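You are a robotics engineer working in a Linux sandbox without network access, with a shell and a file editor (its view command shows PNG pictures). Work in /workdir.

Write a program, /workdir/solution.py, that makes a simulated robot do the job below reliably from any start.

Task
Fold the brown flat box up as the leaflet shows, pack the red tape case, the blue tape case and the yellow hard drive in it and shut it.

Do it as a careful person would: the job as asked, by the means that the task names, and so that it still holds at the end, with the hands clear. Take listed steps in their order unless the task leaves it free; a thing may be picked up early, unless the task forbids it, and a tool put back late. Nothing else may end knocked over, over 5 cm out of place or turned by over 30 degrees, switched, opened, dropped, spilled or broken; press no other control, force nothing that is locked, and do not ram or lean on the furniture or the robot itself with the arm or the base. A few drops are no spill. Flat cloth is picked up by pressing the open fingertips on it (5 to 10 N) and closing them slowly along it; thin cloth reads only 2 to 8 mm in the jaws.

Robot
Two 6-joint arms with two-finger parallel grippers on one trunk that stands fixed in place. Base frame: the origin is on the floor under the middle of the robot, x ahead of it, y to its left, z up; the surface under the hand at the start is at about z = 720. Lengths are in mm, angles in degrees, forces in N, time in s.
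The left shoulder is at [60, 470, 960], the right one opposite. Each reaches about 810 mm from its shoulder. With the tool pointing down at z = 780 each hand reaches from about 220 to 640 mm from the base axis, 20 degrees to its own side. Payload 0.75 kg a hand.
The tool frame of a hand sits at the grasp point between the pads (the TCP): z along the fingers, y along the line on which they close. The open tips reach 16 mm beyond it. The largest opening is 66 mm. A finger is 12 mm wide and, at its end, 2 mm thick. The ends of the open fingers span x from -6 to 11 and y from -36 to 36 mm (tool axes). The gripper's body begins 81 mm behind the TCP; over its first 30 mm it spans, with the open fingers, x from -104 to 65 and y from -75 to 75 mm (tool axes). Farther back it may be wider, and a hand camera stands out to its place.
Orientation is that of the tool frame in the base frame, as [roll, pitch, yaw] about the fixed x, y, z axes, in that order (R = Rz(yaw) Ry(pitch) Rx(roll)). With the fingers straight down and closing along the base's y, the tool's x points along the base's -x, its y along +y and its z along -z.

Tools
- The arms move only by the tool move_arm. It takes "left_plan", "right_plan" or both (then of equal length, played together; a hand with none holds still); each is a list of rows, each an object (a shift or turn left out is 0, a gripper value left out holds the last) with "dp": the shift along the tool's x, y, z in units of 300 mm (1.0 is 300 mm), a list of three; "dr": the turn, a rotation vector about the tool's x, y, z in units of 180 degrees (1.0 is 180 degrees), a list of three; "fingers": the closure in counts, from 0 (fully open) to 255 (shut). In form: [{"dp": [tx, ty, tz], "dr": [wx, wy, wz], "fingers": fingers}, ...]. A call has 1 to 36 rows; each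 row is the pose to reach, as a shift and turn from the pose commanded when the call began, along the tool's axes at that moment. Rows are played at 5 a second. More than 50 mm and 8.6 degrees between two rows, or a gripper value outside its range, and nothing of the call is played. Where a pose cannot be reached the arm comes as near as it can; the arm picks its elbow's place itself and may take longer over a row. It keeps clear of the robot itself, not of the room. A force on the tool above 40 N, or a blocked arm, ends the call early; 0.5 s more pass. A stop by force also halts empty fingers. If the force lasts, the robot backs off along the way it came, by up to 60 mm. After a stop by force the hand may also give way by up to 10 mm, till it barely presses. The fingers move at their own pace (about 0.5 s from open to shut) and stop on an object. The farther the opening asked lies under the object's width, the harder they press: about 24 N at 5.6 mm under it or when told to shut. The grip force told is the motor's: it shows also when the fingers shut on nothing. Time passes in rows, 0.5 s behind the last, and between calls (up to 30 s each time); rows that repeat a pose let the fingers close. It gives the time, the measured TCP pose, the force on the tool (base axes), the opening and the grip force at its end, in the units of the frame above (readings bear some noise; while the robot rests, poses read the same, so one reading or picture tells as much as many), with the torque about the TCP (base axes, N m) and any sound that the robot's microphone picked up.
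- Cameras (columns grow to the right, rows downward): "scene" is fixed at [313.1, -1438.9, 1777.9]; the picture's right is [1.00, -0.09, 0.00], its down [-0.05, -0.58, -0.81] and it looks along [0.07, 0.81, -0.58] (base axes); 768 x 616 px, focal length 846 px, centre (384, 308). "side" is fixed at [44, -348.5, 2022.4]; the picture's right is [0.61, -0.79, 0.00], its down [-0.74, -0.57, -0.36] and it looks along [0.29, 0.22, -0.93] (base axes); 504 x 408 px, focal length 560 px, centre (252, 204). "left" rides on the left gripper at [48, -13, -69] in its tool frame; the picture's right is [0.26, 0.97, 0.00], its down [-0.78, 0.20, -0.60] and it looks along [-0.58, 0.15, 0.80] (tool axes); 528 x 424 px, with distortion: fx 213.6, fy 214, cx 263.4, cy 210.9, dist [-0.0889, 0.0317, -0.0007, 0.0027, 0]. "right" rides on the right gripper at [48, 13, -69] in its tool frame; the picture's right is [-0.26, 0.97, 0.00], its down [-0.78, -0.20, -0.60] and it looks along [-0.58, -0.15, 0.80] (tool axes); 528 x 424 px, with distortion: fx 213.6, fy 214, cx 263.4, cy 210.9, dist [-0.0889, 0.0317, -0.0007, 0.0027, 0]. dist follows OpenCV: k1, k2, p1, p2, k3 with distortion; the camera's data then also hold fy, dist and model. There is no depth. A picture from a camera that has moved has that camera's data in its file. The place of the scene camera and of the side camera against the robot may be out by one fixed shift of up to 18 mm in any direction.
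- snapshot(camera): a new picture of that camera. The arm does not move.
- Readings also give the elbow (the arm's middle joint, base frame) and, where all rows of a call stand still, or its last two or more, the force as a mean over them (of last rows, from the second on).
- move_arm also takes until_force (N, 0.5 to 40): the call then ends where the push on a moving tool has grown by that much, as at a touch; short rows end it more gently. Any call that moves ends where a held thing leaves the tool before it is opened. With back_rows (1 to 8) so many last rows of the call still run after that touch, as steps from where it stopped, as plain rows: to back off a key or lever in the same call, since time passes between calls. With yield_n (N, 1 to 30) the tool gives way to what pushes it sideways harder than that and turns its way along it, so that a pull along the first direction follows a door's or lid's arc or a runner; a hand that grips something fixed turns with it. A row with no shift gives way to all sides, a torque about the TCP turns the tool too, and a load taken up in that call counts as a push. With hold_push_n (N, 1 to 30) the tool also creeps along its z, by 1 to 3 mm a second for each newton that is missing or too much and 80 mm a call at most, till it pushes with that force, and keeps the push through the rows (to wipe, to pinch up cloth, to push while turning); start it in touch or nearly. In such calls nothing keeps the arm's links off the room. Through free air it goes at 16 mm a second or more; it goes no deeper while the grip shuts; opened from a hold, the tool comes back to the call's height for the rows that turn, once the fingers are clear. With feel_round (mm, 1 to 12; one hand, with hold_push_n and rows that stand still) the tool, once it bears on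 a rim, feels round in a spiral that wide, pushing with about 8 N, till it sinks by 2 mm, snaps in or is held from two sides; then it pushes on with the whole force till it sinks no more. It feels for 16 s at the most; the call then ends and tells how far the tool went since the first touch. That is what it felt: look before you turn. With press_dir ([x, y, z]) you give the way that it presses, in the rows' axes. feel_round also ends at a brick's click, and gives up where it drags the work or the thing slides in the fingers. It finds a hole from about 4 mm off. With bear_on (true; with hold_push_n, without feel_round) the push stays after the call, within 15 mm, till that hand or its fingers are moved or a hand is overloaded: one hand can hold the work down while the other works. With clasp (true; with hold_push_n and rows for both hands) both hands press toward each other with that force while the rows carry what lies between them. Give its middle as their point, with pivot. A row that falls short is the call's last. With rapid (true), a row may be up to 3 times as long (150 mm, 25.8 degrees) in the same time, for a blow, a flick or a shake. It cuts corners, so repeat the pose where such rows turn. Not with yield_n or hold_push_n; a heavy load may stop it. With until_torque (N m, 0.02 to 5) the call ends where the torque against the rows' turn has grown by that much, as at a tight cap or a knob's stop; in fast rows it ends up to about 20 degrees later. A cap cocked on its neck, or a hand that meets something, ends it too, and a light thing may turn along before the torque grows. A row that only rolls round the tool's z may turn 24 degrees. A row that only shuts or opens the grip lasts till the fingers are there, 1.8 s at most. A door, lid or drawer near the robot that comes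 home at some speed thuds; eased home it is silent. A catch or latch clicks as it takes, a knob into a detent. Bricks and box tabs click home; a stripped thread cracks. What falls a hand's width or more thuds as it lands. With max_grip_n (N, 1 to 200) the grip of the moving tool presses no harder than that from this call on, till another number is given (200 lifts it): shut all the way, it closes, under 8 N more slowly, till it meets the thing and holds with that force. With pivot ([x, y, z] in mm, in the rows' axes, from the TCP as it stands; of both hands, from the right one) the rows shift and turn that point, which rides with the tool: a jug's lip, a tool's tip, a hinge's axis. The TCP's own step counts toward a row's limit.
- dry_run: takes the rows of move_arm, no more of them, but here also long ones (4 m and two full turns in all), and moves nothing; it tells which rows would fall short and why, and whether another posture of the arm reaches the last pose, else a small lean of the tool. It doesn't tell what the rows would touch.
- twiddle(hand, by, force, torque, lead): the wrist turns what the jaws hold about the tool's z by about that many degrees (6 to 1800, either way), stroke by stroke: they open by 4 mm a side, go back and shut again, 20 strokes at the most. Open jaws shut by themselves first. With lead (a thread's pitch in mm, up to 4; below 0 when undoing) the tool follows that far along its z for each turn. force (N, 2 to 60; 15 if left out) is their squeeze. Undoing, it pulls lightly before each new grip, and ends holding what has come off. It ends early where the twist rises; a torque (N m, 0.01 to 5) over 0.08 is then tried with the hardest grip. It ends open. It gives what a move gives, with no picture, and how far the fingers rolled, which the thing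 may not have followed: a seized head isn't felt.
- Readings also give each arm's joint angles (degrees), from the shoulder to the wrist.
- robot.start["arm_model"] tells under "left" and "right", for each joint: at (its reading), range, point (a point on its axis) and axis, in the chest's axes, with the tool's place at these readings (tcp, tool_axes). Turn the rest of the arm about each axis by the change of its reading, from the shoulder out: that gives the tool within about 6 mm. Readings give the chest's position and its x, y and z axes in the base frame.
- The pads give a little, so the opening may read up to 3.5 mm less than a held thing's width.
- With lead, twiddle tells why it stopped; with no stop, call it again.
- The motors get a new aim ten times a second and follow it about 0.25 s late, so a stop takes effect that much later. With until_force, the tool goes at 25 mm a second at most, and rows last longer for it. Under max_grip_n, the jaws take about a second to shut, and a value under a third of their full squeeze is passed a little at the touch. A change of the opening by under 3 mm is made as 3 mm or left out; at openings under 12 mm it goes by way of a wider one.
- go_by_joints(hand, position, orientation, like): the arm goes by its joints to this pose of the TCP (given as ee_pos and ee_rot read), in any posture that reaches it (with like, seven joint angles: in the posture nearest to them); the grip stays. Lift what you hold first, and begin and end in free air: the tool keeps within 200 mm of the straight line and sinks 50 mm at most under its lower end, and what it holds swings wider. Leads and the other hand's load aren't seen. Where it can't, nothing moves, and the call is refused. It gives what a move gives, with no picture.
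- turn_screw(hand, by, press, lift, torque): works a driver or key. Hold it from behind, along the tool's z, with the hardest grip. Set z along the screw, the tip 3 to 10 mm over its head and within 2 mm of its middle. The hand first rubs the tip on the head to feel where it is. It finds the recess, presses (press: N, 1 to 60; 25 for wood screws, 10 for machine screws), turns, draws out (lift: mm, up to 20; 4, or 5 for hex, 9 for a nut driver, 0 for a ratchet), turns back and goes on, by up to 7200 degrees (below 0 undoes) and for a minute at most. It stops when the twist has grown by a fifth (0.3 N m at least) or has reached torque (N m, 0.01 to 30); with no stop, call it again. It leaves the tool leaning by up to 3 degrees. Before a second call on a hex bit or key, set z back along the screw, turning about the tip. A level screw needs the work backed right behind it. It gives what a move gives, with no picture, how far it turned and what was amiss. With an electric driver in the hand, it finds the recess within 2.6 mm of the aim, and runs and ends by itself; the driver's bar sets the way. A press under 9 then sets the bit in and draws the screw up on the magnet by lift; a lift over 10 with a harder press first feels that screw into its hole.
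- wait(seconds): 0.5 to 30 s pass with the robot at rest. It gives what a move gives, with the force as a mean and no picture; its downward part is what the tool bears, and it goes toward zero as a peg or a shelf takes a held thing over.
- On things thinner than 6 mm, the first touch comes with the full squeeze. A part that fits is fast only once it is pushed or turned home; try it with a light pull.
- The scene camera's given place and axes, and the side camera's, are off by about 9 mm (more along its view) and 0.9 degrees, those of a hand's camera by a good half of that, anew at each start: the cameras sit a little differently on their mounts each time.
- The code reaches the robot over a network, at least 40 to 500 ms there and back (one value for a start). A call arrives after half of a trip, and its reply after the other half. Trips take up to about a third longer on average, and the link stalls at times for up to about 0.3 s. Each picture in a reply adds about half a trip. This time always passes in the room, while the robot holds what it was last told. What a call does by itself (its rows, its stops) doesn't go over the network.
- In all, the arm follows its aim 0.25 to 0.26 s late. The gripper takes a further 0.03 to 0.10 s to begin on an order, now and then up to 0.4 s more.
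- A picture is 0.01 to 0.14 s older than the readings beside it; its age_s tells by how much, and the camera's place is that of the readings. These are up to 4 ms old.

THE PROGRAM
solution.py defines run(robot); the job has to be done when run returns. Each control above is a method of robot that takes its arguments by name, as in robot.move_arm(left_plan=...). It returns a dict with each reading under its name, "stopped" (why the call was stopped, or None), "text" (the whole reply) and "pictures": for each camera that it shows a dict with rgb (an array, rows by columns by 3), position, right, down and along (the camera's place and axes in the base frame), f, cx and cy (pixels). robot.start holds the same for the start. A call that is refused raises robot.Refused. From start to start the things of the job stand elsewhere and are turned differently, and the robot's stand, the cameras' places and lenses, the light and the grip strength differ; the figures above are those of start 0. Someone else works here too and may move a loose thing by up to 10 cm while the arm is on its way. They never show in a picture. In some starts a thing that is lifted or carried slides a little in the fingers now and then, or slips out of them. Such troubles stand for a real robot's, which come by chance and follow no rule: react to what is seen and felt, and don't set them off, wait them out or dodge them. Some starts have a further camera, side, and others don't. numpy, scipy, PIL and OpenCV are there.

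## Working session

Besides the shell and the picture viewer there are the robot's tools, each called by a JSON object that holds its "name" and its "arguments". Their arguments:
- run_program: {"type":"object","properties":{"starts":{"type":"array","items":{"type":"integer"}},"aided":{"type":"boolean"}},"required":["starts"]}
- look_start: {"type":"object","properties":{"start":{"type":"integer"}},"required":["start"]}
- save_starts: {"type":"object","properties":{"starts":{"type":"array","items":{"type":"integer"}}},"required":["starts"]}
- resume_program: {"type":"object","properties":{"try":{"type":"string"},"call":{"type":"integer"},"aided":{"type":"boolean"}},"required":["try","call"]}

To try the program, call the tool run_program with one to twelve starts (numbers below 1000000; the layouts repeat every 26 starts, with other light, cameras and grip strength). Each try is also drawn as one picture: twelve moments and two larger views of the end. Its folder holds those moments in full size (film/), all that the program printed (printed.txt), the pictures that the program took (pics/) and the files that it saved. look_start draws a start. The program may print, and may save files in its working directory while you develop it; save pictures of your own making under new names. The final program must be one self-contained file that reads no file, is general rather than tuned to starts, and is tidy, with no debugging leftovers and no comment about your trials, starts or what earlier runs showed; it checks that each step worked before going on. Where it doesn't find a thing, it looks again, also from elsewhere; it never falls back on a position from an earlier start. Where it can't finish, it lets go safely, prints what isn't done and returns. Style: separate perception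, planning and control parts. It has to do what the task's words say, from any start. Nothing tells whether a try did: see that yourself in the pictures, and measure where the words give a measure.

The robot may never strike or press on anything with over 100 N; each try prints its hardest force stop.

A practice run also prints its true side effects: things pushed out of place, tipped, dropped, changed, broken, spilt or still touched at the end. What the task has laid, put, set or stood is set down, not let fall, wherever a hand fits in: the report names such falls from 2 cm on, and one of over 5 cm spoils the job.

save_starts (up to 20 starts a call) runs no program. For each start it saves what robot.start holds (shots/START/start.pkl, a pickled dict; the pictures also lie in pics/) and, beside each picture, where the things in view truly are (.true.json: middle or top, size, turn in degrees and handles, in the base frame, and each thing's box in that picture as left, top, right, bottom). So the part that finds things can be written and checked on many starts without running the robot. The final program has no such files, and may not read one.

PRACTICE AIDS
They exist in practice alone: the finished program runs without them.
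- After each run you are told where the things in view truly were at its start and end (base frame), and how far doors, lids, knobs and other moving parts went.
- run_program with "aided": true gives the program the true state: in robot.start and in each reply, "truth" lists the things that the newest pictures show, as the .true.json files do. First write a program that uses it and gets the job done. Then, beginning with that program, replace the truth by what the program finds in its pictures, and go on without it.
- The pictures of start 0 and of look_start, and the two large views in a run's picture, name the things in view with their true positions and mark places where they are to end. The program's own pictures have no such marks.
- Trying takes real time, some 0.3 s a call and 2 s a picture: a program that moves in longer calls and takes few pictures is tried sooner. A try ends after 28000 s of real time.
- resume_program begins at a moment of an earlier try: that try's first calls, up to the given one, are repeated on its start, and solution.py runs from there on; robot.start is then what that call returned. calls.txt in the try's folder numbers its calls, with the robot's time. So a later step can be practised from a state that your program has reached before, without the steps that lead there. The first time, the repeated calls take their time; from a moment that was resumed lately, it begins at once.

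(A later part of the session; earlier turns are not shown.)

```bash
cd /workdir; cat src/50_motions.py
```

```text
# ======================================================================================================
# Planning: the motions of the hands, in the frame of the thing they work on
# ======================================================================================================

NO_PUSH = np.zeros(3)
HOVER = 55.0


class Key(NamedTuple):
    """A moment of a motion: the tool's pose, its opening, and the force that the tip at tool y = 'at' exerts."""
    pose: np.ndarray
    gap: float
    push: np.ndarray = NO_PUSH
    at: float = 0.0

    def moved(self, T):
        return self._replace(pose=T @ self.pose, push=T[:3, :3] @ self.push)

    def above(self, height):
        return self._replace(pose=raised(self.pose, height), push=NO_PUSH)

    def pressing(self, force):
        return self._replace(push=-UP * force)

    def toward(self, other, t):
        return Key(blend(self.pose, other.pose, t), *(a + (b - a) * t for a, b in zip(self[1:], other[1:])))


def backed_off(key, distance):
    return Key(key.pose @ pose([0, 0, -distance]), key.gap)


class Plan(NamedTuple):
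    """One way to do a step: the hand, the keys it passes (the first is where it hovers), what made them, and
    the panels that it must not touch."""
    side: str
    keys: list
    cost: float = 0.0
    style: object = None
    avoid: tuple = ()


class Jaws(NamedTuple):
    """Open jaws across a crease. Points are (out, up) from the crease; a positive tilt leans the hand inward."""
    crease: np.ndarray
    flip: int
    lean: float

    def inner_at(self, point, tilt, gap, push=(0, 0)):
        across = np.array([cos(tilt), 0, sin(tilt)])
        middle = np.array([point[0], 0, point[1] + 6 * abs(sin(self.lean))]) + across * gap / 2
        R = axes([sin(tilt), 0, -cos(tilt)], across * self.flip) @ ry(self.lean * self.flip)
        return Key(tips_at(middle, R), gap, np.array([push[0], 0.0, push[1]]), -self.flip * gap / 2).moved(self.crease)

    def outer_at(self, point, tilt, gap, push=(0, 0)):
        return self.inner_at(np.subtract(point, gap * heading(tilt)), tilt, gap, push)._replace(at=self.flip * gap / 2)

    def between(self, inner, outer, press=0.0):
        span = np.subtract(outer, inner)
        return self.inner_at(inner, atan2(span[1], span[0]), np.linalg.norm(span), (0, -press))


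def jaw_styles(crease, alongs, leans=(0, 15, -15)):
    """The ways to set jaws across a crease, each with its cost; the first place along it is the best."""
    for along, flip, lean in itertools.product(alongs, (1, -1), leans):
        yield Jaws(crease_frame(crease, along), flip, lean), abs(along - alongs[0]) / 15 + abs(lean) / 3


def on_flap(radius, angle):
    """A point of a flap's outer face."""
    return np.array([0, CARD / 2]) + radius * heading(angle) + CARD / 2 * heading(angle - 90)


# ---- one flap, one hand: the inner fingertip holds the box down and the outer one turns the flap

PRESS = 19.0
FLAT = 10.0         # up to this angle a flap's edge has to be pinched at the very tip
MOST_TILT = 49.0
FLAP_PLACES = {"side": (0, 30, -30), "wing": (205,), "tuck": (0, 40, -40), "top": (0, 20, -20)}


def flap_start(jaws, length, rest):
    """Jaws round a flap: one tip inside the crease, the other at the table beyond the flap's edge."""
    outer = on_flap(length, rest)[0] + 5
    return jaws.between((-7, CARD), (outer, 0)) if rest <= FLAT else jaws.between((max(outer - 64, -length), CARD), (outer, 2))


def flap_roll(jaws, length, rest, gap, end):
    """The hand rolls about the inner tip and closes, so that the flap's edge keeps its place on the outer finger.

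    'gap' is the opening at which that finger meets the edge. Gives the keys of the roll by the flap's angle.
    """
    inner = np.array([on_flap(length, rest)[0] - gap, CARD])
    first, end = length * sin(rest) - 2 * (rest > FLAT), rest + 46 if rest <= FLAT else end
    keys, tilt = {}, 0.0
    for angle in np.linspace(rest, end, int((end - rest) / 5) + 2):
        span = on_flap(length, angle) - inner
        depth = np.interp(angle, [rest, rest + 50], [first, min(first, -0.75 * inner[0], 0.35 * length)])
        sticking = atan2(span[1], span[0]) - np.degrees(np.arcsin(min(depth / np.linalg.norm(span), 1)))
        if sticking > MOST_TILT and angle < 98:
            break
        tilt = min(max(sticking, tilt), MOST_TILT) if keys else sticking
        gap, normal = span @ heading(tilt) - 0.078 * (span @ heading(tilt + 90)), heading(angle - 90)
        if angle - tilt > 80:
            gap = max(gap, (on_flap(0, angle) - inner) @ normal / (heading(tilt) @ normal))
        keys[angle] = jaws.inner_at(inner, tilt, gap, (-4, -PRESS - 2) if rest <= FLAT else (0, -PRESS))
    return keys


def flap_release(jaws, tool, gap):
    """From a tool pose and opening, the jaws open and right themselves while the inner tip holds the box.

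    A fingertip that is lifted off at a steep slant takes the card along.
    """
    inner, outer = apply(inv(jaws.crease) @ tool, TIP + np.outer([-1, 1], [0, jaws.flip * max(gap, 1) / 2, 0]))
    tilt, steps = atan2(*(outer - inner)[[2, 0]]), np.linspace(0, 1, int(OPEN - gap) // 7 + 3)
    return [jaws.inner_at((inner[0], CARD), np.interp(t, [0.4, 1], [tilt, min(tilt, 28)]), gap + (OPEN - gap) * t, (0, -13))
            for t in steps]


def flap_plans(name, rest, end):
    length = flap_length(name)
    for jaws, cost in jaw_styles(name, FLAP_PLACES[name.split()[-1]]):
        start = flap_start(jaws, length, rest)
        roll = list(flap_roll(jaws, length, rest, start.gap - 5, end).values())
        free = flap_release(jaws, roll[-1].pose, roll[-1].gap)[-1]
        keys = [start.above(HOVER), start, *roll[::-5][::-1], free.above(HOVER)]
        yield from (Plan(side, keys, cost, jaws) for side in SIDES)


# ---- shut fingers as a stick: to hold the box down, to drag it, to shut the lid

def stick_styles(tilts, spins=(0, 90, 180, 270), bearings=range(0, 360, 45)):
    """Orientations of a shut hand that leans by a tilt toward a bearing, each with its cost."""
    for tilt in tilts:
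        for bearing, spin in itertools.product(bearings if tilt else (0, 45), spins):
            yield rz(bearing) @ ry(tilt) @ DOWN @ rz(spin), tilt / 10


def stick_on(point, R):
    """A shut hand whose tip just touches this point of a level face."""
    return Key(tips_at(np.asarray(point, float) + UP * 6 * abs(R[2, 0]), R), 0.0)


HOLD = 13.0


def hold_plans(places, sides=SIDES):
    """A stick on the box's floor, or on its front while that lies flat. The first place is the best."""
    for place in places:
        rank = np.linalg.norm(np.subtract(place, places[0])) / 25
        for R, cost in stick_styles((0, 22, 38)):
            key, walls = stick_on([*place, CARD], R), WALLS[:2 if place[1] < -70 else None]
            yield from (Plan(side, [key.above(HOVER + 15), key], cost + rank, None, walls) for side in sides)


# ---- an ear: jaws astride it turn with it. They push it low down, or the side wall would tip and jam it

EAR_END = 128.0


def ear_way(name, style, angles):
    across, along = -1 if "left" in name else 1, -1 if "front" in name else 1
    (lean, flip), keys = style, []
    outward = lambda angle: np.array([across * cos(angle), along * sin(angle), 0])
    for angle in angles:
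        R = lean @ axes(-UP, flip * outward(min(max(angle, 0.4 * angle - 5), 15 + 0.66 * angle)))
        gap = np.interp(angle, [-20, 20, 60, 100], [42, 28, 26, max(14, 44 * np.hypot(*lean[:2, 2]))])
        outer = np.array([101.5 * across, 73.2 * along, 9 + 6 * abs(R[2, 0])]) + 43 * outward(angle + 90) + 1.5 * outward(angle)
        keys.append(Key(tips_at(outer - flip * R[:, 1] * gap / 2, R), gap))
    return keys


def ear_plans(name, start):
    across, along = -1 if "left" in name else 1, -1 if "front" in name else 1
    for tilt, slant, flip in itertools.product((0, 15, 26, 35), (0, -15, -30, 12), (1, -1)):
        lean = from_rotvec(tilt * np.cross(UP, [across * sin(slant), along * cos(slant), 0]))
        keys = ear_way(name, (lean, flip), np.linspace(start, EAR_END, 5))
        for side in SIDES if tilt or not slant else ():
            yield Plan(side, [keys[0].above(HOVER + 10), *keys, keys[2].above(HOVER + 10)], tilt / 10 + abs(slant) / 20, (lean, flip))


# ---- a back ear has to stand square, or the back wall catches under it. A stick bends it on, once the sides are fast

SQUARE_END = 169.0


def ear_squaring(name, R, angles):
    across = -1 if "left" in name else 1
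    outward = lambda angle: np.array([across * cos(angle), sin(angle), 0])
    skin = (np.vstack([FINGER_SKIN, FINGER_SKIN * [1, -1, 1]]) - TIP) @ R.T
    skin = skin[skin[:, 2] < 19]
    return [Key(tips_at([101.5 * across, 73.2, 24] + 38 * outward(angle + 90)
                        + (CARD / 2 - (skin @ outward(angle)).min()) * outward(angle), R), 0.0) for angle in angles]


def ear_squaring_plans(name, rest):
    for R, cost in stick_styles((0, 20, 35)):
        keys = ear_squaring(name, R, np.linspace(rest - 16, SQUARE_END - 12, 4))
        keys = [keys[0].above(HOVER), *keys, keys[1].above(HOVER)]
        yield from (Plan(side, keys, cost, R, (PANELS[name].parent,)) for side in SIDES)


# ---- the front: wall, wall top and inner wall roll over the ears

FRONT_LEANS = (0, 12, -12, 24, -24, 34, -34)


def on_inner_wall(bend, radius):
    """A point of the inner wall's outer face while the front wall stands; 'bend' is that of both upper creases."""
    return (np.array([0, CARD / 2 + 42.9]) + 6.9 * heading(90 + min(bend, 90))
            + radius * heading(90 + bend) + CARD / 2 * heading(bend))


def front_lift(jaws, top):
    """Jaws that hold the raised inner wall draw the front wall up from the table."""
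    keys = []
    for angle in np.linspace(0, 60, 7):
        slope = max(top, 42) + angle * 0.8
        middle = np.array([0, CARD / 2]) + 42.9 * heading(angle) + 25 * heading(slope)
        keys.append(jaws.inner_at(middle - 15 * heading(slope - 90), slope - 90, 30.0, min(angle, 8) * heading(angle + 90)))
    return keys


def front_lift_plans(top):
    for jaws, cost in jaw_styles("front", (0, 20, -20), FRONT_LEANS):
        keys = front_lift(jaws, top)
        yield Plan("left", [backed_off(keys[0], 60), keys[0], keys[3], keys[-1], backed_off(keys[3], 50)], cost, jaws)


BACKING = 24.0      # the height at which a fingertip backs the standing front wall


def front_raise(jaws, rest):
    """Jaws that lean outward take the bent front between them, and the lower tip raises the wall."""
    tilt = np.interp(rest, [20, 50], [-32, -40])
    under = on_flap(41, rest) + 9 * heading(tilt)
    under[1] = max(under[1], 3.0)
    keys = [jaws.outer_at(under + back * heading(90 + tilt), tilt, OPEN) for back in (75, 20, 0)]
    for t in np.linspace(0, 1, 7):
        angle, radius = rest + (90 - rest) * t, np.interp(t, [0.3, 1], [33, BACKING])
        push = min(0.3 + 3 * t, 1) * 240 / radius * heading(angle + 90) - 4 * t * heading(angle)
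        keys.append(jaws.outer_at(on_flap(radius, angle), tilt + (-52 - tilt) * t, OPEN, push))
    return keys


ROLL_PUSHES = {60: (-10, -3), 80: (-8, -7), 100: (-6, -10), 120: (-5, -12), 140: (-4, -12)}


def front_roll(jaws):
    """The inner tip rolls the inner wall over, while the outer one backs the front wall."""
    keys = []
    for bend, (out, up) in ROLL_PUSHES.items():
        key = jaws.between(on_inner_wall(bend, 27), (CARD / 2, np.interp(bend, [80, 140], [BACKING, BACKING - 3])))
        keys.append(key._replace(push=jaws.crease[:3, :3] @ [out, 0, up], at=0.0))
    return keys


class Squeeze(NamedTuple):
    """The jaws take the rolled front at its foot, and draw the tabs over the floor into their slots."""
    down: list
    shut: list
    rock: list
    seat: list

    @classmethod
    def of(cls, jaws):
        def key(middle, gap, push, tilt=0):
            return jaws.inner_at(np.subtract(middle, gap / 2 * heading(tilt)), tilt, gap, push)._replace(at=0.0)
        return cls([key((-14, 13), 33, (0, -6)), key((-16, 4), 37, (0, -4))],
                   [key((-8, 4), 20, (6, 0)), key((-5, 5), 0, (14, 0))],
                   [key((-4, 6), 0, (14, 0), -9), key((-4, 6), 0, (14, 0), 2)],
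                   [key((-4, 3), 0, (4, -11), 3)])


def front_plans(rest):
    for jaws, cost in jaw_styles("front", (0,), FRONT_LEANS):
        squeeze = Squeeze.of(jaws)
        keys = front_raise(jaws, rest)[::3] + front_roll(jaws)[::2] + squeeze.down[1:] + squeeze.seat
        yield Plan("left", keys + [keys[-1].above(HOVER)], cost, jaws)


# ---- the back wall and the lid

def lid_lift(style, angles):
    """Fingertips that pinch a wing carry the lid round the back wall's crease; the wing turns between them."""
    (across, flip, least), frame, keys = style[:3], crease_frame("back"), []
    for angle in angles:
        pinch, slope = np.array([0, CARD / 2]) + 125 * heading(angle) + 17 * heading(angle + 90), max(least, angle + 50)
        push = (3 * heading(angle) + 2.5 * heading(angle + 90)) * min(angle / 10, 1)
        R = axes([-cos(slope), 0, -sin(slope)], [0, flip, 0])
        keys.append(Key(tips_at([pinch[0], -96 * across, pinch[1]], R), 28.0, np.array([push[0], 0, push[1]])).moved(frame))
    return keys


def lid_lift_plans(rest):
    for style in itertools.product((1, -1), (1, -1), (90, 72, 108), (90, 80, 70)):
        keys = lid_lift(style, np.linspace(rest, style[3], 4))
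        keys = [backed_off(keys[0], HOVER), *keys, backed_off(keys[2], 45)]
        yield from (Plan(side, keys, abs(style[2] - 90) / 15 + (90 - style[3]) / 3, style) for side in SIDES)


def on_lid(turn, radius):
    """A point of the lid's outer face; 'turn' is the bend of the back wall's crease and the lid's together."""
    return (np.array([0, CARD / 2]) + 43.1 * heading(min(turn, 90)) + radius * heading(turn)
            + CARD / 2 * heading(turn - 90))


AJAR = 160.0        # here the wings are in, and the tuck flap can still pass over the front wall
LID_MOMENT = 320.0  # N mm


def lid_sweep(jaws, turns):
    """One fingertip takes the lid over, and slides toward its crease; the other comes to stand behind the back wall."""
    keys, tilt = [], -36
    for turn in turns:
        radius = np.interp(turn, [95, 130], [105, 45])
        gap = np.interp(turn, [105, 135], [0, (CARD / 2 + 1 - on_lid(AJAR, 45)[0]) / cos(tilt)])
        keys.append(jaws.inner_at(on_lid(turn, radius), tilt, gap, LID_MOMENT / radius * heading(turn + 90)))
    return keys


def lid_sweep_plans(rest):
    for jaws, cost in jaw_styles("back", (0,)):
        keys = lid_sweep(jaws, np.linspace(rest - 22, AJAR, 6))
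        yield Plan("right", [backed_off(keys[0], 110), *keys, backed_off(keys[-1], 50)], cost, jaws)


def turn_under(jaws, tool, gap):
    """How far the lid is turned while it bears on the inner fingertip of these jaws."""
    out, _, up = apply(inv(jaws.crease) @ tool, TIP - [0, jaws.flip * gap / 2, 0])
    return atan2(up - WALL - CARD / 2, out) % 360


TUCK_TILT, TUCK_RADIUS, TUCK_IN, TUCKED = -40.0, 22.0, 103.0, 169.0


def lid_corner(turn):
    """The tuck flap's crease, seen from the front wall's."""
    return np.array([-153.0, WALL]) + 143 * heading(180 - turn)


def on_tuck(jaws, turn, bend, spare=0.0, push=(0, 0)):
    """Jaws round the lid's corner: the outer tip is on the tuck flap, the inner one on the lid or 'spare' from it."""
    along, normal = 180 - turn - bend, heading(270 - turn)
    point = TUCK_RADIUS * heading(along) + CARD / 2 * heading(along + 90)
    gap = (TUCK_RADIUS + CARD / 2) / -(heading(TUCK_TILT) @ normal) + spare
    return jaws.outer_at(lid_corner(turn) + point, TUCK_TILT, gap, push)._replace(at=0.0)


def on_shut_lid(jaws):
    return jaws.inner_at((-26, WALL + CARD / 2), -30, 0)


def stop_plans(tuck):
    """A shut hand that bears on the front wall's top, so that the box can neither tip nor slide. It can also tuck
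    the flap in and press the lid home."""
    for jaws, cost in jaw_styles("front", (0,), FRONT_LEANS[:5]):
        key = jaws.inner_at((-2, WALL + CARD / 2), TUCK_TILT, 0)
        keys = [backed_off(key, 70), on_tuck(jaws, AJAR, tuck - 30, 16), on_tuck(jaws, TUCKED, TUCK_IN), on_shut_lid(jaws)]
        yield Plan("left", [key.above(HOVER), *keys, key], cost, jaws)


def lid_press_plans():
    for R, cost in stick_styles((0, 20, 35)):
        key = stick_on([0, -48, WALL + CARD / 2], R)
        yield from (Plan(side, [key.above(HOVER + 25), key], cost) for side in SIDES)


# ---- packing: the tape cases go in with room for the fingers, and are pushed apart for the drive

SLOTS = (50.0, -50.0)       # where the tape cases are set down, along the box's x
PACKED_Y = 3.0
SPREAD = 55.0
DRAG = 7.0                  # the force on an item that is drawn nearer


def item_grips():
    """The ways to take an item across its width, in its own frame, each with its cost."""
    for lean, spin in itertools.product((0, 14, -14, 26, -26, 36, -36), (0, 180)):
        yield tips_at([0, 0, 8], ry(lean) @ DOWN @ rz(spin)), abs(lean) / 8


def carrying_way(start, goal, turn):
    """The poses of an item from where it lies to where it is to lie. It goes no higher than it must."""
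    a, b = np.array([*start[:3, 3], place_of(start)[2]]), np.array([*goal[:3, 3], place_of(start)[2] + turn])
    near = max(1 - 150 / np.linalg.norm(b[:2] - a[:2]), 0)
    stops = [(0, 0, a[2]), (0, 0, a[2] + 26), (near / 2, 0.4, TABLE + 46), (near, 0.8, TABLE + 60), (1, 1, TABLE + 60),
             (1, 1, b[2])]
    return [lying([*(a + (b - a) * t)[:2], a[3] + turn * u], z) for t, u, z in stops]


def carry_plans(scene, name, goal):
    """Plans in the box's frame that take an item to a goal, which it may reach either way round."""
    start = inv(scene.box) @ scene.items[name]
    least = wrap(place_of(goal)[2] - place_of(start)[2], 180)
    for (grip, cost), turn in itertools.product(item_grips(), (least, least - 180 * np.sign(least))):
        way = [inv(scene.box) @ T @ grip for T in carrying_way(scene.items[name], scene.box @ goal, turn)]
        keys = [Key(raised(way[0], HOVER), OPEN), *(Key(T, 60.0) for T in way), Key(raised(way[-1], HOVER + 10), 60.0)]
        yield from (Plan(side, keys, cost + abs(turn) / 60, (grip, turn), ("lid", "tuck")) for side in SIDES)


def spread_plans():
    for grip, cost in item_grips():
        key = Key(lying([0, PACKED_Y, 90], CARD) @ grip, SPREAD)
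        yield from (Plan(side, [key.above(HOVER + 10), key], cost, None, ("lid", "tuck")) for side in SIDES)


def drag_plans(scene, name, shift):
    """Plans in the box's frame for a stick on an item, which draws it along."""
    start, end = (apply(inv(scene.box), scene.items[name][:3, 3] + UP * ITEM_SIZES[name][2] + way) for way in (0, shift))
    for R, cost in stick_styles((0, 22, 32, 40)):
        keys = [stick_on(start, R).above(HOVER), stick_on(start, R), stick_on(end, R), stick_on(end, R).above(HOVER)]
        yield from (Plan(side, keys, cost) for side in SIDES)


# ---- a standing wall as a handle

def wall_grip(jaws, angle):
    """Jaws astride a wall; they set it upright as they shut."""
    upright = np.clip(angle, 84, 94)
    return jaws.outer_at(on_flap(24, upright) + (11 + 0.6 * max(upright - angle, 0)) * heading(upright - 90), upright - 90,
                         25 + 0.6 * abs(upright - angle))


def wall_grip_plans(scene):
    for name in ("right side", "left side"):
        if scene.angles[name] > 62:
            for jaws, cost in jaw_styles(name, (0, 35, -35), (0, 20, -20)):
                key = wall_grip(jaws, scene.angles[name])
                yield from (Plan(side, [key.above(HOVER), key], cost) for side in SIDES)


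# ---- looking: the fingers hide the lower half of a hand's picture

CAMERA = np.array([48.0, 0.0, -70.0])
SIGHT = unit([-0.3, 0, 1])


def look_plans(target, distances=(250, 200), tilts=(0, 20, 38, 52)):
    """Open hands whose cameras look at a point. The style of each is the camera's place."""
    for (R, cost), distance in itertools.product(stick_styles(tilts), distances):
        eye = np.asarray(target, float) - R @ SIGHT * distance
        key = Key(pose(eye - R @ CAMERA, R), OPEN)
        yield from (Plan(side, [key], cost / 4 + (distances[0] - distance) / 25, eye, tuple(PANELS)) for side in SIDES)
```

```bash
cd /workdir; cat src/80_fold.py src/85_pack.py src/90_run.py
```

```text
# ======================================================================================================
# The job
# ======================================================================================================

SQUEEZE, EDGE_PINCH = 8, 11
PINCH_DEPTHS = {"side": 4.0, "top": 4.0, "wing": 5.0, "tuck": 6.0}     # a flat flap is held by jaws so much narrower
SETTING = 8.0       # seconds for which a crease is held bent, so that it springs back less


LOCKED = {"front": 88.5, "top": 84.0, "inner": 95.0, **dict.fromkeys(["left side", "right side", "left front ear", "right front ear"], 90.0)}
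SPRUNG = {"front": 45.0, "top": 72.0, "inner": 37.0}


def spring_back(angle):
    """Where a crease comes to rest after it has been bent to this angle."""
    return max(0.62 * angle - 8, 0.0)


class Folder(Worker):
    """The folding steps of the leaflet."""

    # ---- sides, wings and the tuck flap

    def fold_flap(self, name, goal, end):
        def attempt():
            plan = self.hands.prepare(Step(list(flap_plans(name, self.scene.bend(name), end))))
            self.roll_flap(plan.side, plan.style, name, end)
            self.hands.inspect(name)

        self.until(lambda: self.scene.bend(name) >= goal, attempt, f"fold the {name} up", 9)

    def fold_sides(self):
        for name in ("right side", "left side"):
            self.fold_flap(name, 85, 160)

    def crease_lid_flaps(self):
        """The wings and the tuck flap are bent while the lid lies flat, where a finger can hold it down."""
        for name in ("right wing", "left wing"):
            self.fold_flap(name, 87, 150)
        self.fold_flap("tuck", 45, 100)
        self.scene.fast.update(["right wing", "left wing", "tuck"])

    def roll_flap(self, side, jaws, name, end):
        arm, length, rest = self.rig.arms[side], flap_length(name), max(self.scene.bend(name), 0.0)
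        start = flap_start(jaws, length, rest)
        self.hands.land(side, start.moved(self.scene.box), press=9 if rest <= FLAT else 14)
        try:
            roll = flap_roll(jaws, length, rest, start.gap - 5, end)
            if rest <= FLAT:
                self.lift_flat_flap(side, jaws, name, rest)
            else:
                self.turn_raised_flap(side, roll)
            self.expect(name, max(spring_back(max(roll)), rest), max(roll))
        except Mishap as mishap:
            print(f"the {name}: {mishap}")
        arm.wanted_gap = arm.gap
        if arm.gap > 14 or rest > FLAT:
            keys = flap_release(jaws, inv(self.scene.box) @ arm.pose, min(arm.gap, OPEN))
            self.rig.follow(side, self.hands.on_box(keys), max_grip_n=200)
        self.hands.rise(side)

    def expect(self, name, bend, furthest):
        """Notes where a flap should have come to rest. The ears of a side that was laid on the floor stand out."""
        self.angles[name] += bend - self.scene.bend(name)
        if furthest > 140:
            self.angles.update({ear: -25.0 for ear in EARS if PANELS[ear].parent == name})

    def lift_flat_flap(self, side, jaws, name, rest):
        """The jaws feel for the edge gently, and then keep their opening, so that they cannot snap shut."""
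        arm, length = self.rig.arms[side], flap_length(name)
        self.rig.grip(side, 0, force=EDGE_PINCH, rows=1)
        if arm.gap < length - 5:
            raise Mishap("the finger missed the edge")
        keys = self.hands.on_box(flap_roll(jaws, length, rest, arm.gap, 180).values())
        out = (self.scene.box @ jaws.crease)[:3, 0]
        shift = pose(out * ((apply(arm.pose, TIP) - apply(keys[0].pose, TIP)) @ out))
        self.scene.box, keys = shift @ self.scene.box, [key.moved(shift) for key in keys]
        self.rig.follow(side, keys[:2], turn=3, fingers=False)
        if arm.gap < length - 6:
            raise Mishap("the edge slipped")
        arm.wanted_gap = arm.gap - PINCH_DEPTHS[name.split()[-1]]
        self.rig.follow(side, keys[2:], turn=9, fingers=False, max_grip_n=200)

    def turn_raised_flap(self, side, roll):
        tight = lambda low, high, by: self.hands.on_box([key._replace(gap=key.gap - by) for angle, key in roll.items()
                                                         if low <= angle < high])
        self.rig.follow(side, tight(0, 113, 5), turn=5, max_grip_n=SQUEEZE)
        if max(roll) >= 113:
            self.rig.follow(side, tight(113, 180, 2.5), max_grip_n=200)
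            self.rig.call("wait", seconds=SETTING)

    # ---- the ears

    def ear_step(self, name):
        return Step(list(ear_plans(name, self.ear_start(name))), HOLDS + FRONT_HOLDS)

    def ear_start(self, name):
        """An angle that is safely outside an ear. A side wall that leans out takes the ear's top along."""
        lean = max(90 - self.angles[PANELS[name].parent], 0)
        return self.angles[name] - np.interp(self.angles[name], [0, 40], [20 + lean, 14])

    def fold_ears(self):
        def attempt():
            plan = self.hands.prepare(*(self.ear_step(ear) for ear in ears[ears.index(name):]))
            way = lambda *span: self.hands.on_box(ear_way(name, plan.style, np.linspace(*span)))
            keys = way(self.ear_start(name), EAR_END, 14)
            self.rig.grip(plan.side, keys[0].gap, rows=1)
            self.rig.follow(plan.side, [keys[0].above(HOVER + 10), keys[0].above(15)], step=20)
            self.rig.follow(plan.side, keys, dwell=10)
            back = way(EAR_END, 62, 5)
            self.rig.follow(plan.side, back + [back[-1].above(HOVER + 10)], step=20)
            self.angles[name] = 78.0
            self.hands.inspect(name)

        ears = sorted(EARS, key=lambda name: "front" in name)
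        for name in ears:
            self.until(lambda: self.angles[name] >= 62, attempt, f"turn the {name} in", 4)
        self.hands.let_go()

    # ---- the front

    def front_rolled(self):
        return self.angles["front"] > 80 and self.scene.bend("top") > 160

    def close_front(self):
        """The front holds only once its tabs have clicked home."""
        def attempt():
            if self.front_rolled():
                jaws = self.hands.prepare(Step(list(front_plans(28)), REAR_HOLDS)).style
                self.rig.follow("left", [Squeeze.of(jaws).down[0].moved(self.scene.box).above(HOVER + 10)], step=20)
            else:
                self.fold_flap("top", 56, 122)
                self.until(lambda: self.angles["front"] >= 16, self.lift_front, "lift the front wall", 3)
                jaws = self.hands.prepare(Step(list(front_plans(self.angles["front"])), REAR_HOLDS)).style
                self.roll_front(jaws, self.angles["front"])
            self.seat_front(jaws)
            self.hands.inspect("front", "top", "inner")

        self.rig.heard = ""
        self.until(lambda: self.front_rolled() and "click" in self.rig.heard, attempt, "lock the front wall", 7)
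        self.angles.update(LOCKED)
        self.scene.fast.update(LOCKED)

    def lift_front(self):
        top = self.scene.bend("top")
        jaws = self.hands.prepare(Step(list(front_lift_plans(top)), REAR_HOLDS), Step(list(front_plans(28)), REAR_HOLDS)).style
        keys = self.hands.on_box(front_lift(jaws, top))
        self.rig.grip("left", keys[0].gap, rows=1)
        self.rig.follow("left", [backed_off(keys[0], 60), keys[0]], step=15)
        self.rig.grip("left", 0)
        self.rig.follow("left", keys[1:] + keys[-1:] * 5 + [keys[4], backed_off(keys[3], 0)], step=8, fingers=False)
        self.rig.grip("left", 34, rows=2)
        self.rig.follow("left", [backed_off(keys[3], 50)], step=20, fingers=False)
        self.angles["front"] = 28.0
        self.hands.inspect("front", "top")

    def roll_front(self, jaws, rest):
        keys = self.hands.on_box(front_raise(jaws, rest) + front_roll(jaws))
        self.rig.grip("left", OPEN, rows=1)
        self.rig.follow("left", keys[:2], step=20)
        self.rig.settle("left", 2.0)
        self.rig.follow("left", keys[2:], step=8)

    def seat_front(self, jaws):
        hands, rig, side, squeeze = self.hands, self.rig, "left", Squeeze.of(jaws)
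        rig.follow(side, hands.on_box(squeeze.down), step=4, dwell=2)
        rig.follow(side, hands.on_box(squeeze.shut), step=3, dwell=3)
        for _ in range(4):
            if rig.arms[side].gap > 13:
                rig.follow(side, hands.on_box(squeeze.rock), step=4, dwell=2)
        rig.follow(side, hands.on_box(squeeze.seat), step=4, dwell=2)
        rig.grip(side, 0, force=12)
        self.angles.update(LOCKED if "click" in rig.heard else SPRUNG)
        rig.follow(side, [rig.arms[side].key.above(2)])
        rig.grip(side, 30, rows=2)
        hands.rise(side, 30)

    # ---- the back wall and the lid

    def square_back_ears(self):
        def attempt():
            plan = self.hands.prepare(Step(list(ear_squaring_plans(name, self.angles[name])), HOLDS))
            way = lambda *span: self.hands.on_box(ear_squaring(name, plan.style, np.linspace(*span)))
            end = next(ends)
            keys = way(self.angles[name] - 16, end, 10)
            self.hands.land(plan.side, keys[0], within=2)
            self.rig.follow(plan.side, keys[1:])
            self.rig.settle(plan.side, 2)
            back = way(end, 76, 6)
            self.rig.follow(plan.side, back + [back[-1].above(HOVER)], step=20)
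            self.angles[name] = 92.0
            self.hands.inspect(name)

        for name in ("right back ear", "left back ear"):
            ends = iter(SQUARE_END + np.array([0, 5, 8]))
            self.until(lambda: self.angles[name] >= 85, attempt, f"square the {name}", 3)

    def raise_lid(self):
        def attempt():
            rest = self.angles["back"]
            plan = self.hands.prepare(Step(list(lid_lift_plans(rest)), HOLDS))
            side, end = plan.side, plan.style[3]
            way = lambda *span: self.hands.on_box(lid_lift(plan.style, np.linspace(*span)))
            first = way(rest, rest, 1)[0]._replace(push=NO_PUSH)
            self.rig.grip(side, first.gap, rows=1)
            self.rig.follow(side, [backed_off(first, HOVER), first], step=20)
            self.rig.grip(side, 0, force=16)
            self.rig.follow(side, way(rest, end, 12)[1:], step=20, fingers=False, dwell=10)
            back = [key._replace(push=NO_PUSH) for key in way(end, spring_back(end), 5)]
            self.rig.follow(side, back, step=20, fingers=False)
            self.rig.grip(side, first.gap, rows=2)
            self.rig.follow(side, [backed_off(back[-1], 45)], step=20)
            self.angles["back"] = spring_back(end)
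            self.hands.inspect("back", "lid")

        self.until(lambda: self.angles["back"] > 25, attempt, "raise the back wall", 3)
        self.hands.let_go()

    def lid_turn(self):
        return self.angles["back"] + self.angles["lid"]

    def shut(self):
        attempt = lambda: self.press_lid() if self.lid_turn() > AJAR + 4 else self.lower_lid()
        self.until(lambda: self.lid_turn() > 176, attempt, "shut the lid", 5)

    def lower_lid(self):
        hands, rig, rest, right = self.hands, self.rig, self.lid_turn(), self.rig.arms["right"]
        jaws = hands.prepare(Step(list(lid_sweep_plans(rest)), list(stop_plans(self.angles["tuck"])))).style
        way = lambda *span: hands.on_box(lid_sweep(jaws, np.linspace(*span)))
        keys, plan, stop = way(rest - 22, 142, 16), hands.hold, rig.arms["left"].key.above(0)
        rig.grip("right", 0, rows=1)
        rig.follow("right", [backed_off(keys[0], 110), keys[0].above(0), *keys[1:]], step=15)
        hands.hold = None
        rig.follow("left", [stop, stop.above(4), backed_off(stop.above(4), 70)], step=20)
        aim = AJAR - 6
        for _ in range(4):
            rig.follow("right", way(aim, aim, 1), step=4)
            turn = turn_under(jaws, inv(self.scene.box) @ right.pose, right.gap)
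            if AJAR - 7 < turn < AJAR + 2:
                break
            aim += AJAR - 3 - turn
        self.angles.update(back=90.0, lid=turn - 90)
        print("turn", turn)
        self.tuck_in(plan.style, jaws)

    def tuck_in(self, jaws, sweeping):
        """The left hand bends the tuck flap in against the right one, and takes the lid down with it."""
        rig, rest, turn, box = self.rig, self.angles["tuck"], self.lid_turn(), self.scene.box
        left, right, across, extra = rig.arms["left"], rig.arms["right"], box[:3, 1], 0.0
        backstop = right.key

        def push(*keys, **options):
            keys = [key.moved(pose(across * extra) @ box) for key in keys]
            stops = [backstop._replace(push=-across * (key.push @ across) - 3 * UP) for key in keys]
            rig.follow_both({"left": keys, "right": stops}, step=5, **options)

        clear = on_tuck(jaws, turn, rest - 30, 16).moved(box)
        rig.grip("left", clear.gap, rows=1)
        rig.follow("left", [backed_off(clear, 30), clear], step=20)
        rig.settle("left", 2.5)
        push(on_tuck(jaws, turn, rest, 16), on_tuck(jaws, turn, (rest + TUCK_IN) / 2, 16, (-9, -3)),
             on_tuck(jaws, AJAR, TUCK_IN, 0, (-11, -3)), dwell=2)
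        for _ in range(3):
            short = (right.miss - left.miss) @ across - extra
            print("short", short)
            if short < 2.5:
                break
            extra += short
            push(on_tuck(jaws, AJAR, TUCK_IN, 0, (-11, -3)))
        for _ in range(3):
            push(on_tuck(jaws, TUCKED, TUCK_IN, 0, (-11, -6)))
            if left.miss[2] < 7:
                break
            extra += 4
            push(on_tuck(jaws, AJAR, TUCK_IN, 0, (-11, -3)))
        key, home = left.key.above(0), on_shut_lid(jaws).moved(box)
        behind = self.hands.on_box(lid_sweep(sweeping, [TUCKED - 3]))[0]
        rig.follow_both({"left": [key.above(2), backed_off(key.above(2), 34)], "right": [backstop.above(0), behind]})
        rig.grip("left", 0)
        rig.follow("left", [home.above(42), home.above(24)], step=20)
        rig.follow("left", [home.above(12).pressing(6), home.pressing(12)], step=5)
        rig.call("wait", seconds=30)
        rig.follow("right", [right.key.above(0), backed_off(right.key, 45)])
        self.release_lid("left")

    def release_lid(self, side):
        self.hands.rise(side)
        self.angles.update(back=88.0, lid=91.0, tuck=88.0)
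        self.hands.inspect("back", "lid", "tuck")

    def press_lid(self):
        plan = self.hands.prepare(Step(list(lid_press_plans())))
        key = self.hands.on_box(plan.keys)[-1]
        self.rig.grip(plan.side, 0, rows=1)
        self.rig.follow(plan.side, [key.above(HOVER + 25), key.above(35)], step=20)
        self.rig.follow(plan.side, [key.above(20).pressing(6), key.pressing(14)], step=5)
        self.rig.call("wait", seconds=20)
        self.release_lid(plan.side)


HOLDS = list(hold_plans([(0, 0), (0, -40), (0, 45), (45, 0), (-45, 0), (50, -35), (-50, -35)]))
FRONT_HOLDS = [plan._replace(cost=plan.cost + 5) for plan in hold_plans([(0, -98), (0, -145), (50, -145), (-50, -145)], ["left"])]
REAR_HOLDS = list(hold_plans([(0, 30), (0, 48), (40, 40), (-40, 40)], ["right"]))
class Packer(Worker):
    """Lays the three items side by side on the floor of the box."""

    def pack(self):
        *cases, drive = ITEM_SIZES
        for name, x in reversed(list(zip(cases, SLOTS))):
            self.until(lambda: self.lies_in_box(name) and self.corners(name)[:, 0].dot([x] * 4) > 140 * abs(x),
                       lambda: self.bring(name, x), f"pack the {name}", 6)
        self.until(lambda: self.lies_in_box(drive), lambda: self.bring_between(drive, cases), f"pack the {drive}", 6)

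    def corners(self, name):
        """The corners of an item's underside, in the box's frame."""
        length, width, _ = ITEM_SIZES[name]
        return apply(inv(self.scene.box) @ self.scene.items[name], grid((-0.5, 0.5), (-0.5, 0.5), [0]) * [length, width, 0])

    def lies_in_box(self, name):
        corners = self.corners(name)
        lengthwise = np.ptp(corners[:, 0]) < ITEM_SIZES[name][1] + 22
        return lengthwise and (np.abs(corners - [0, PACKED_Y, CARD]) < [95, 66, 5]).all()

    def lane(self, cases):
        """The middle and the width of the free strip between the tape cases."""
        high, low = self.corners(cases[0])[:, 0].min(), self.corners(cases[1])[:, 0].max()
        return (high + low) / 2, high - low

    def bring_between(self, name, cases):
        if self.lane(cases)[1] < SPREAD + 2 and name not in self.scene.packed:
            self.spread()
        self.bring(name, self.lane(cases)[0])

    def spread(self):
        plan = self.hands.prepare(Step(list(spread_plans())))
        self.hands.land(plan.side, self.hands.on_box(plan.keys)[-1]._replace(gap=0.0))
        for gap in (30, 44, SPREAD):
            self.rig.grip(plan.side, gap, rows=2)
        self.hands.rise(plan.side, 44)
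        for name in list(self.scene.packed):
            self.hands.find_item(name)

    def bring(self, name, x):
        hands, rig, scene, width = self.hands, self.rig, self.scene, ITEM_SIZES[name][1]
        goal = lying([x, PACKED_Y, 90], CARD)
        try:
            plan = hands.prepare(Step(lambda there: list(carry_plans(there, name, goal)), item=name))
        except OutOfReach:
            return self.draw_nearer(name)
        side, (grip, turn), arm = plan.side, plan.style, rig.arms[plan.side]
        turn += wrap(place_of(scene.box @ goal)[2] - place_of(scene.items[name])[2] - turn, 180)
        way = [Key(T @ grip, 0.0) for T in carrying_way(scene.items[name], scene.box @ goal, turn)]
        hands.land(side, way[0]._replace(gap=OPEN))
        rig.grip(side, 0, rows=4)
        self.check_hold(arm, name)
        rig.follow(side, way[1:-1], step=14, fingers=False, carrying=True)
        self.check_hold(arm, name)
        self.eyes.check_box(self.eyes.views_of(scene.box[:3, 3]))
        end = scene.box @ goal @ pose(R=rz(180 * round((place_of(way[-1].pose @ inv(grip))[2] - place_of(scene.box @ goal)[2]) / 180)))
        key = Key(end @ grip, 0.0)
        rig.follow(side, [key.above(56), key.above(22)], fingers=False, carrying=True)
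        rig.settle(side, 1.5)
        rig.follow(side, [key.above(6), key.pressing(2)], step=6, fingers=False, carrying=True)
        scene.items[name] = end
        rig.grip(side, width + 7)
        hands.rise(side, height=HOVER + 10)
        hands.find_item(name)

    def draw_nearer(self, name):
        hands, scene, shift = self.hands, self.scene, nearer_place(self.scene, name)
        if shift is None:
            raise OutOfReach(f"the {name} cannot be drawn nearer")
        planned, box = scene.items[name], scene.box
        plan = hands.prepare(Step(lambda there: list(drag_plans(there, name, shift)), item=name))
        start, end = (key.moved(pose(scene.items[name][:3, 3] - planned[:3, 3]) @ box) for key in plan.keys[1:3])
        hands.land(plan.side, start, press=DRAG, within=3)
        self.rig.follow(plan.side, [end.pressing(DRAG)], step=6)
        scene.items[name] = pose(shift) @ scene.items[name]
        hands.rise(plan.side)
        hands.find_item(name)

    @staticmethod
    def check_hold(arm, name):
        if abs(arm.gap - ITEM_SIZES[name][1] + 1.5) > 5:
            raise Mishap(f"the {name} is not in the hand")
def job(hands):
    """The steps of the job, in their order."""
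    folder = Folder(hands)
    return {"look round": Surveyor(hands).survey, "fold the sides up": folder.fold_sides,
            "turn the ears in": folder.fold_ears, "lock the front wall": folder.close_front,
            "bend the lid's flaps": folder.crease_lid_flaps, "square the back ears": folder.square_back_ears,
            "raise the back wall": folder.raise_lid, "pack the box": Packer(hands).pack, "shut the box": folder.shut}


def run(robot):
    rig, scene = Rig(robot), Scene()
    hands = Hands(rig, Eyes(rig, scene, robot.start), scene)
    steps = job(hands)
    try:
        for what, step in list(steps.items()):
            step()
            del steps[what]
        print("The box is folded, packed and shut.")
    except (Stuck, Mishap) as trouble:
        print(f"Stopped: {trouble}. Not done: {', '.join(steps)}.")
    hands.retire()
```

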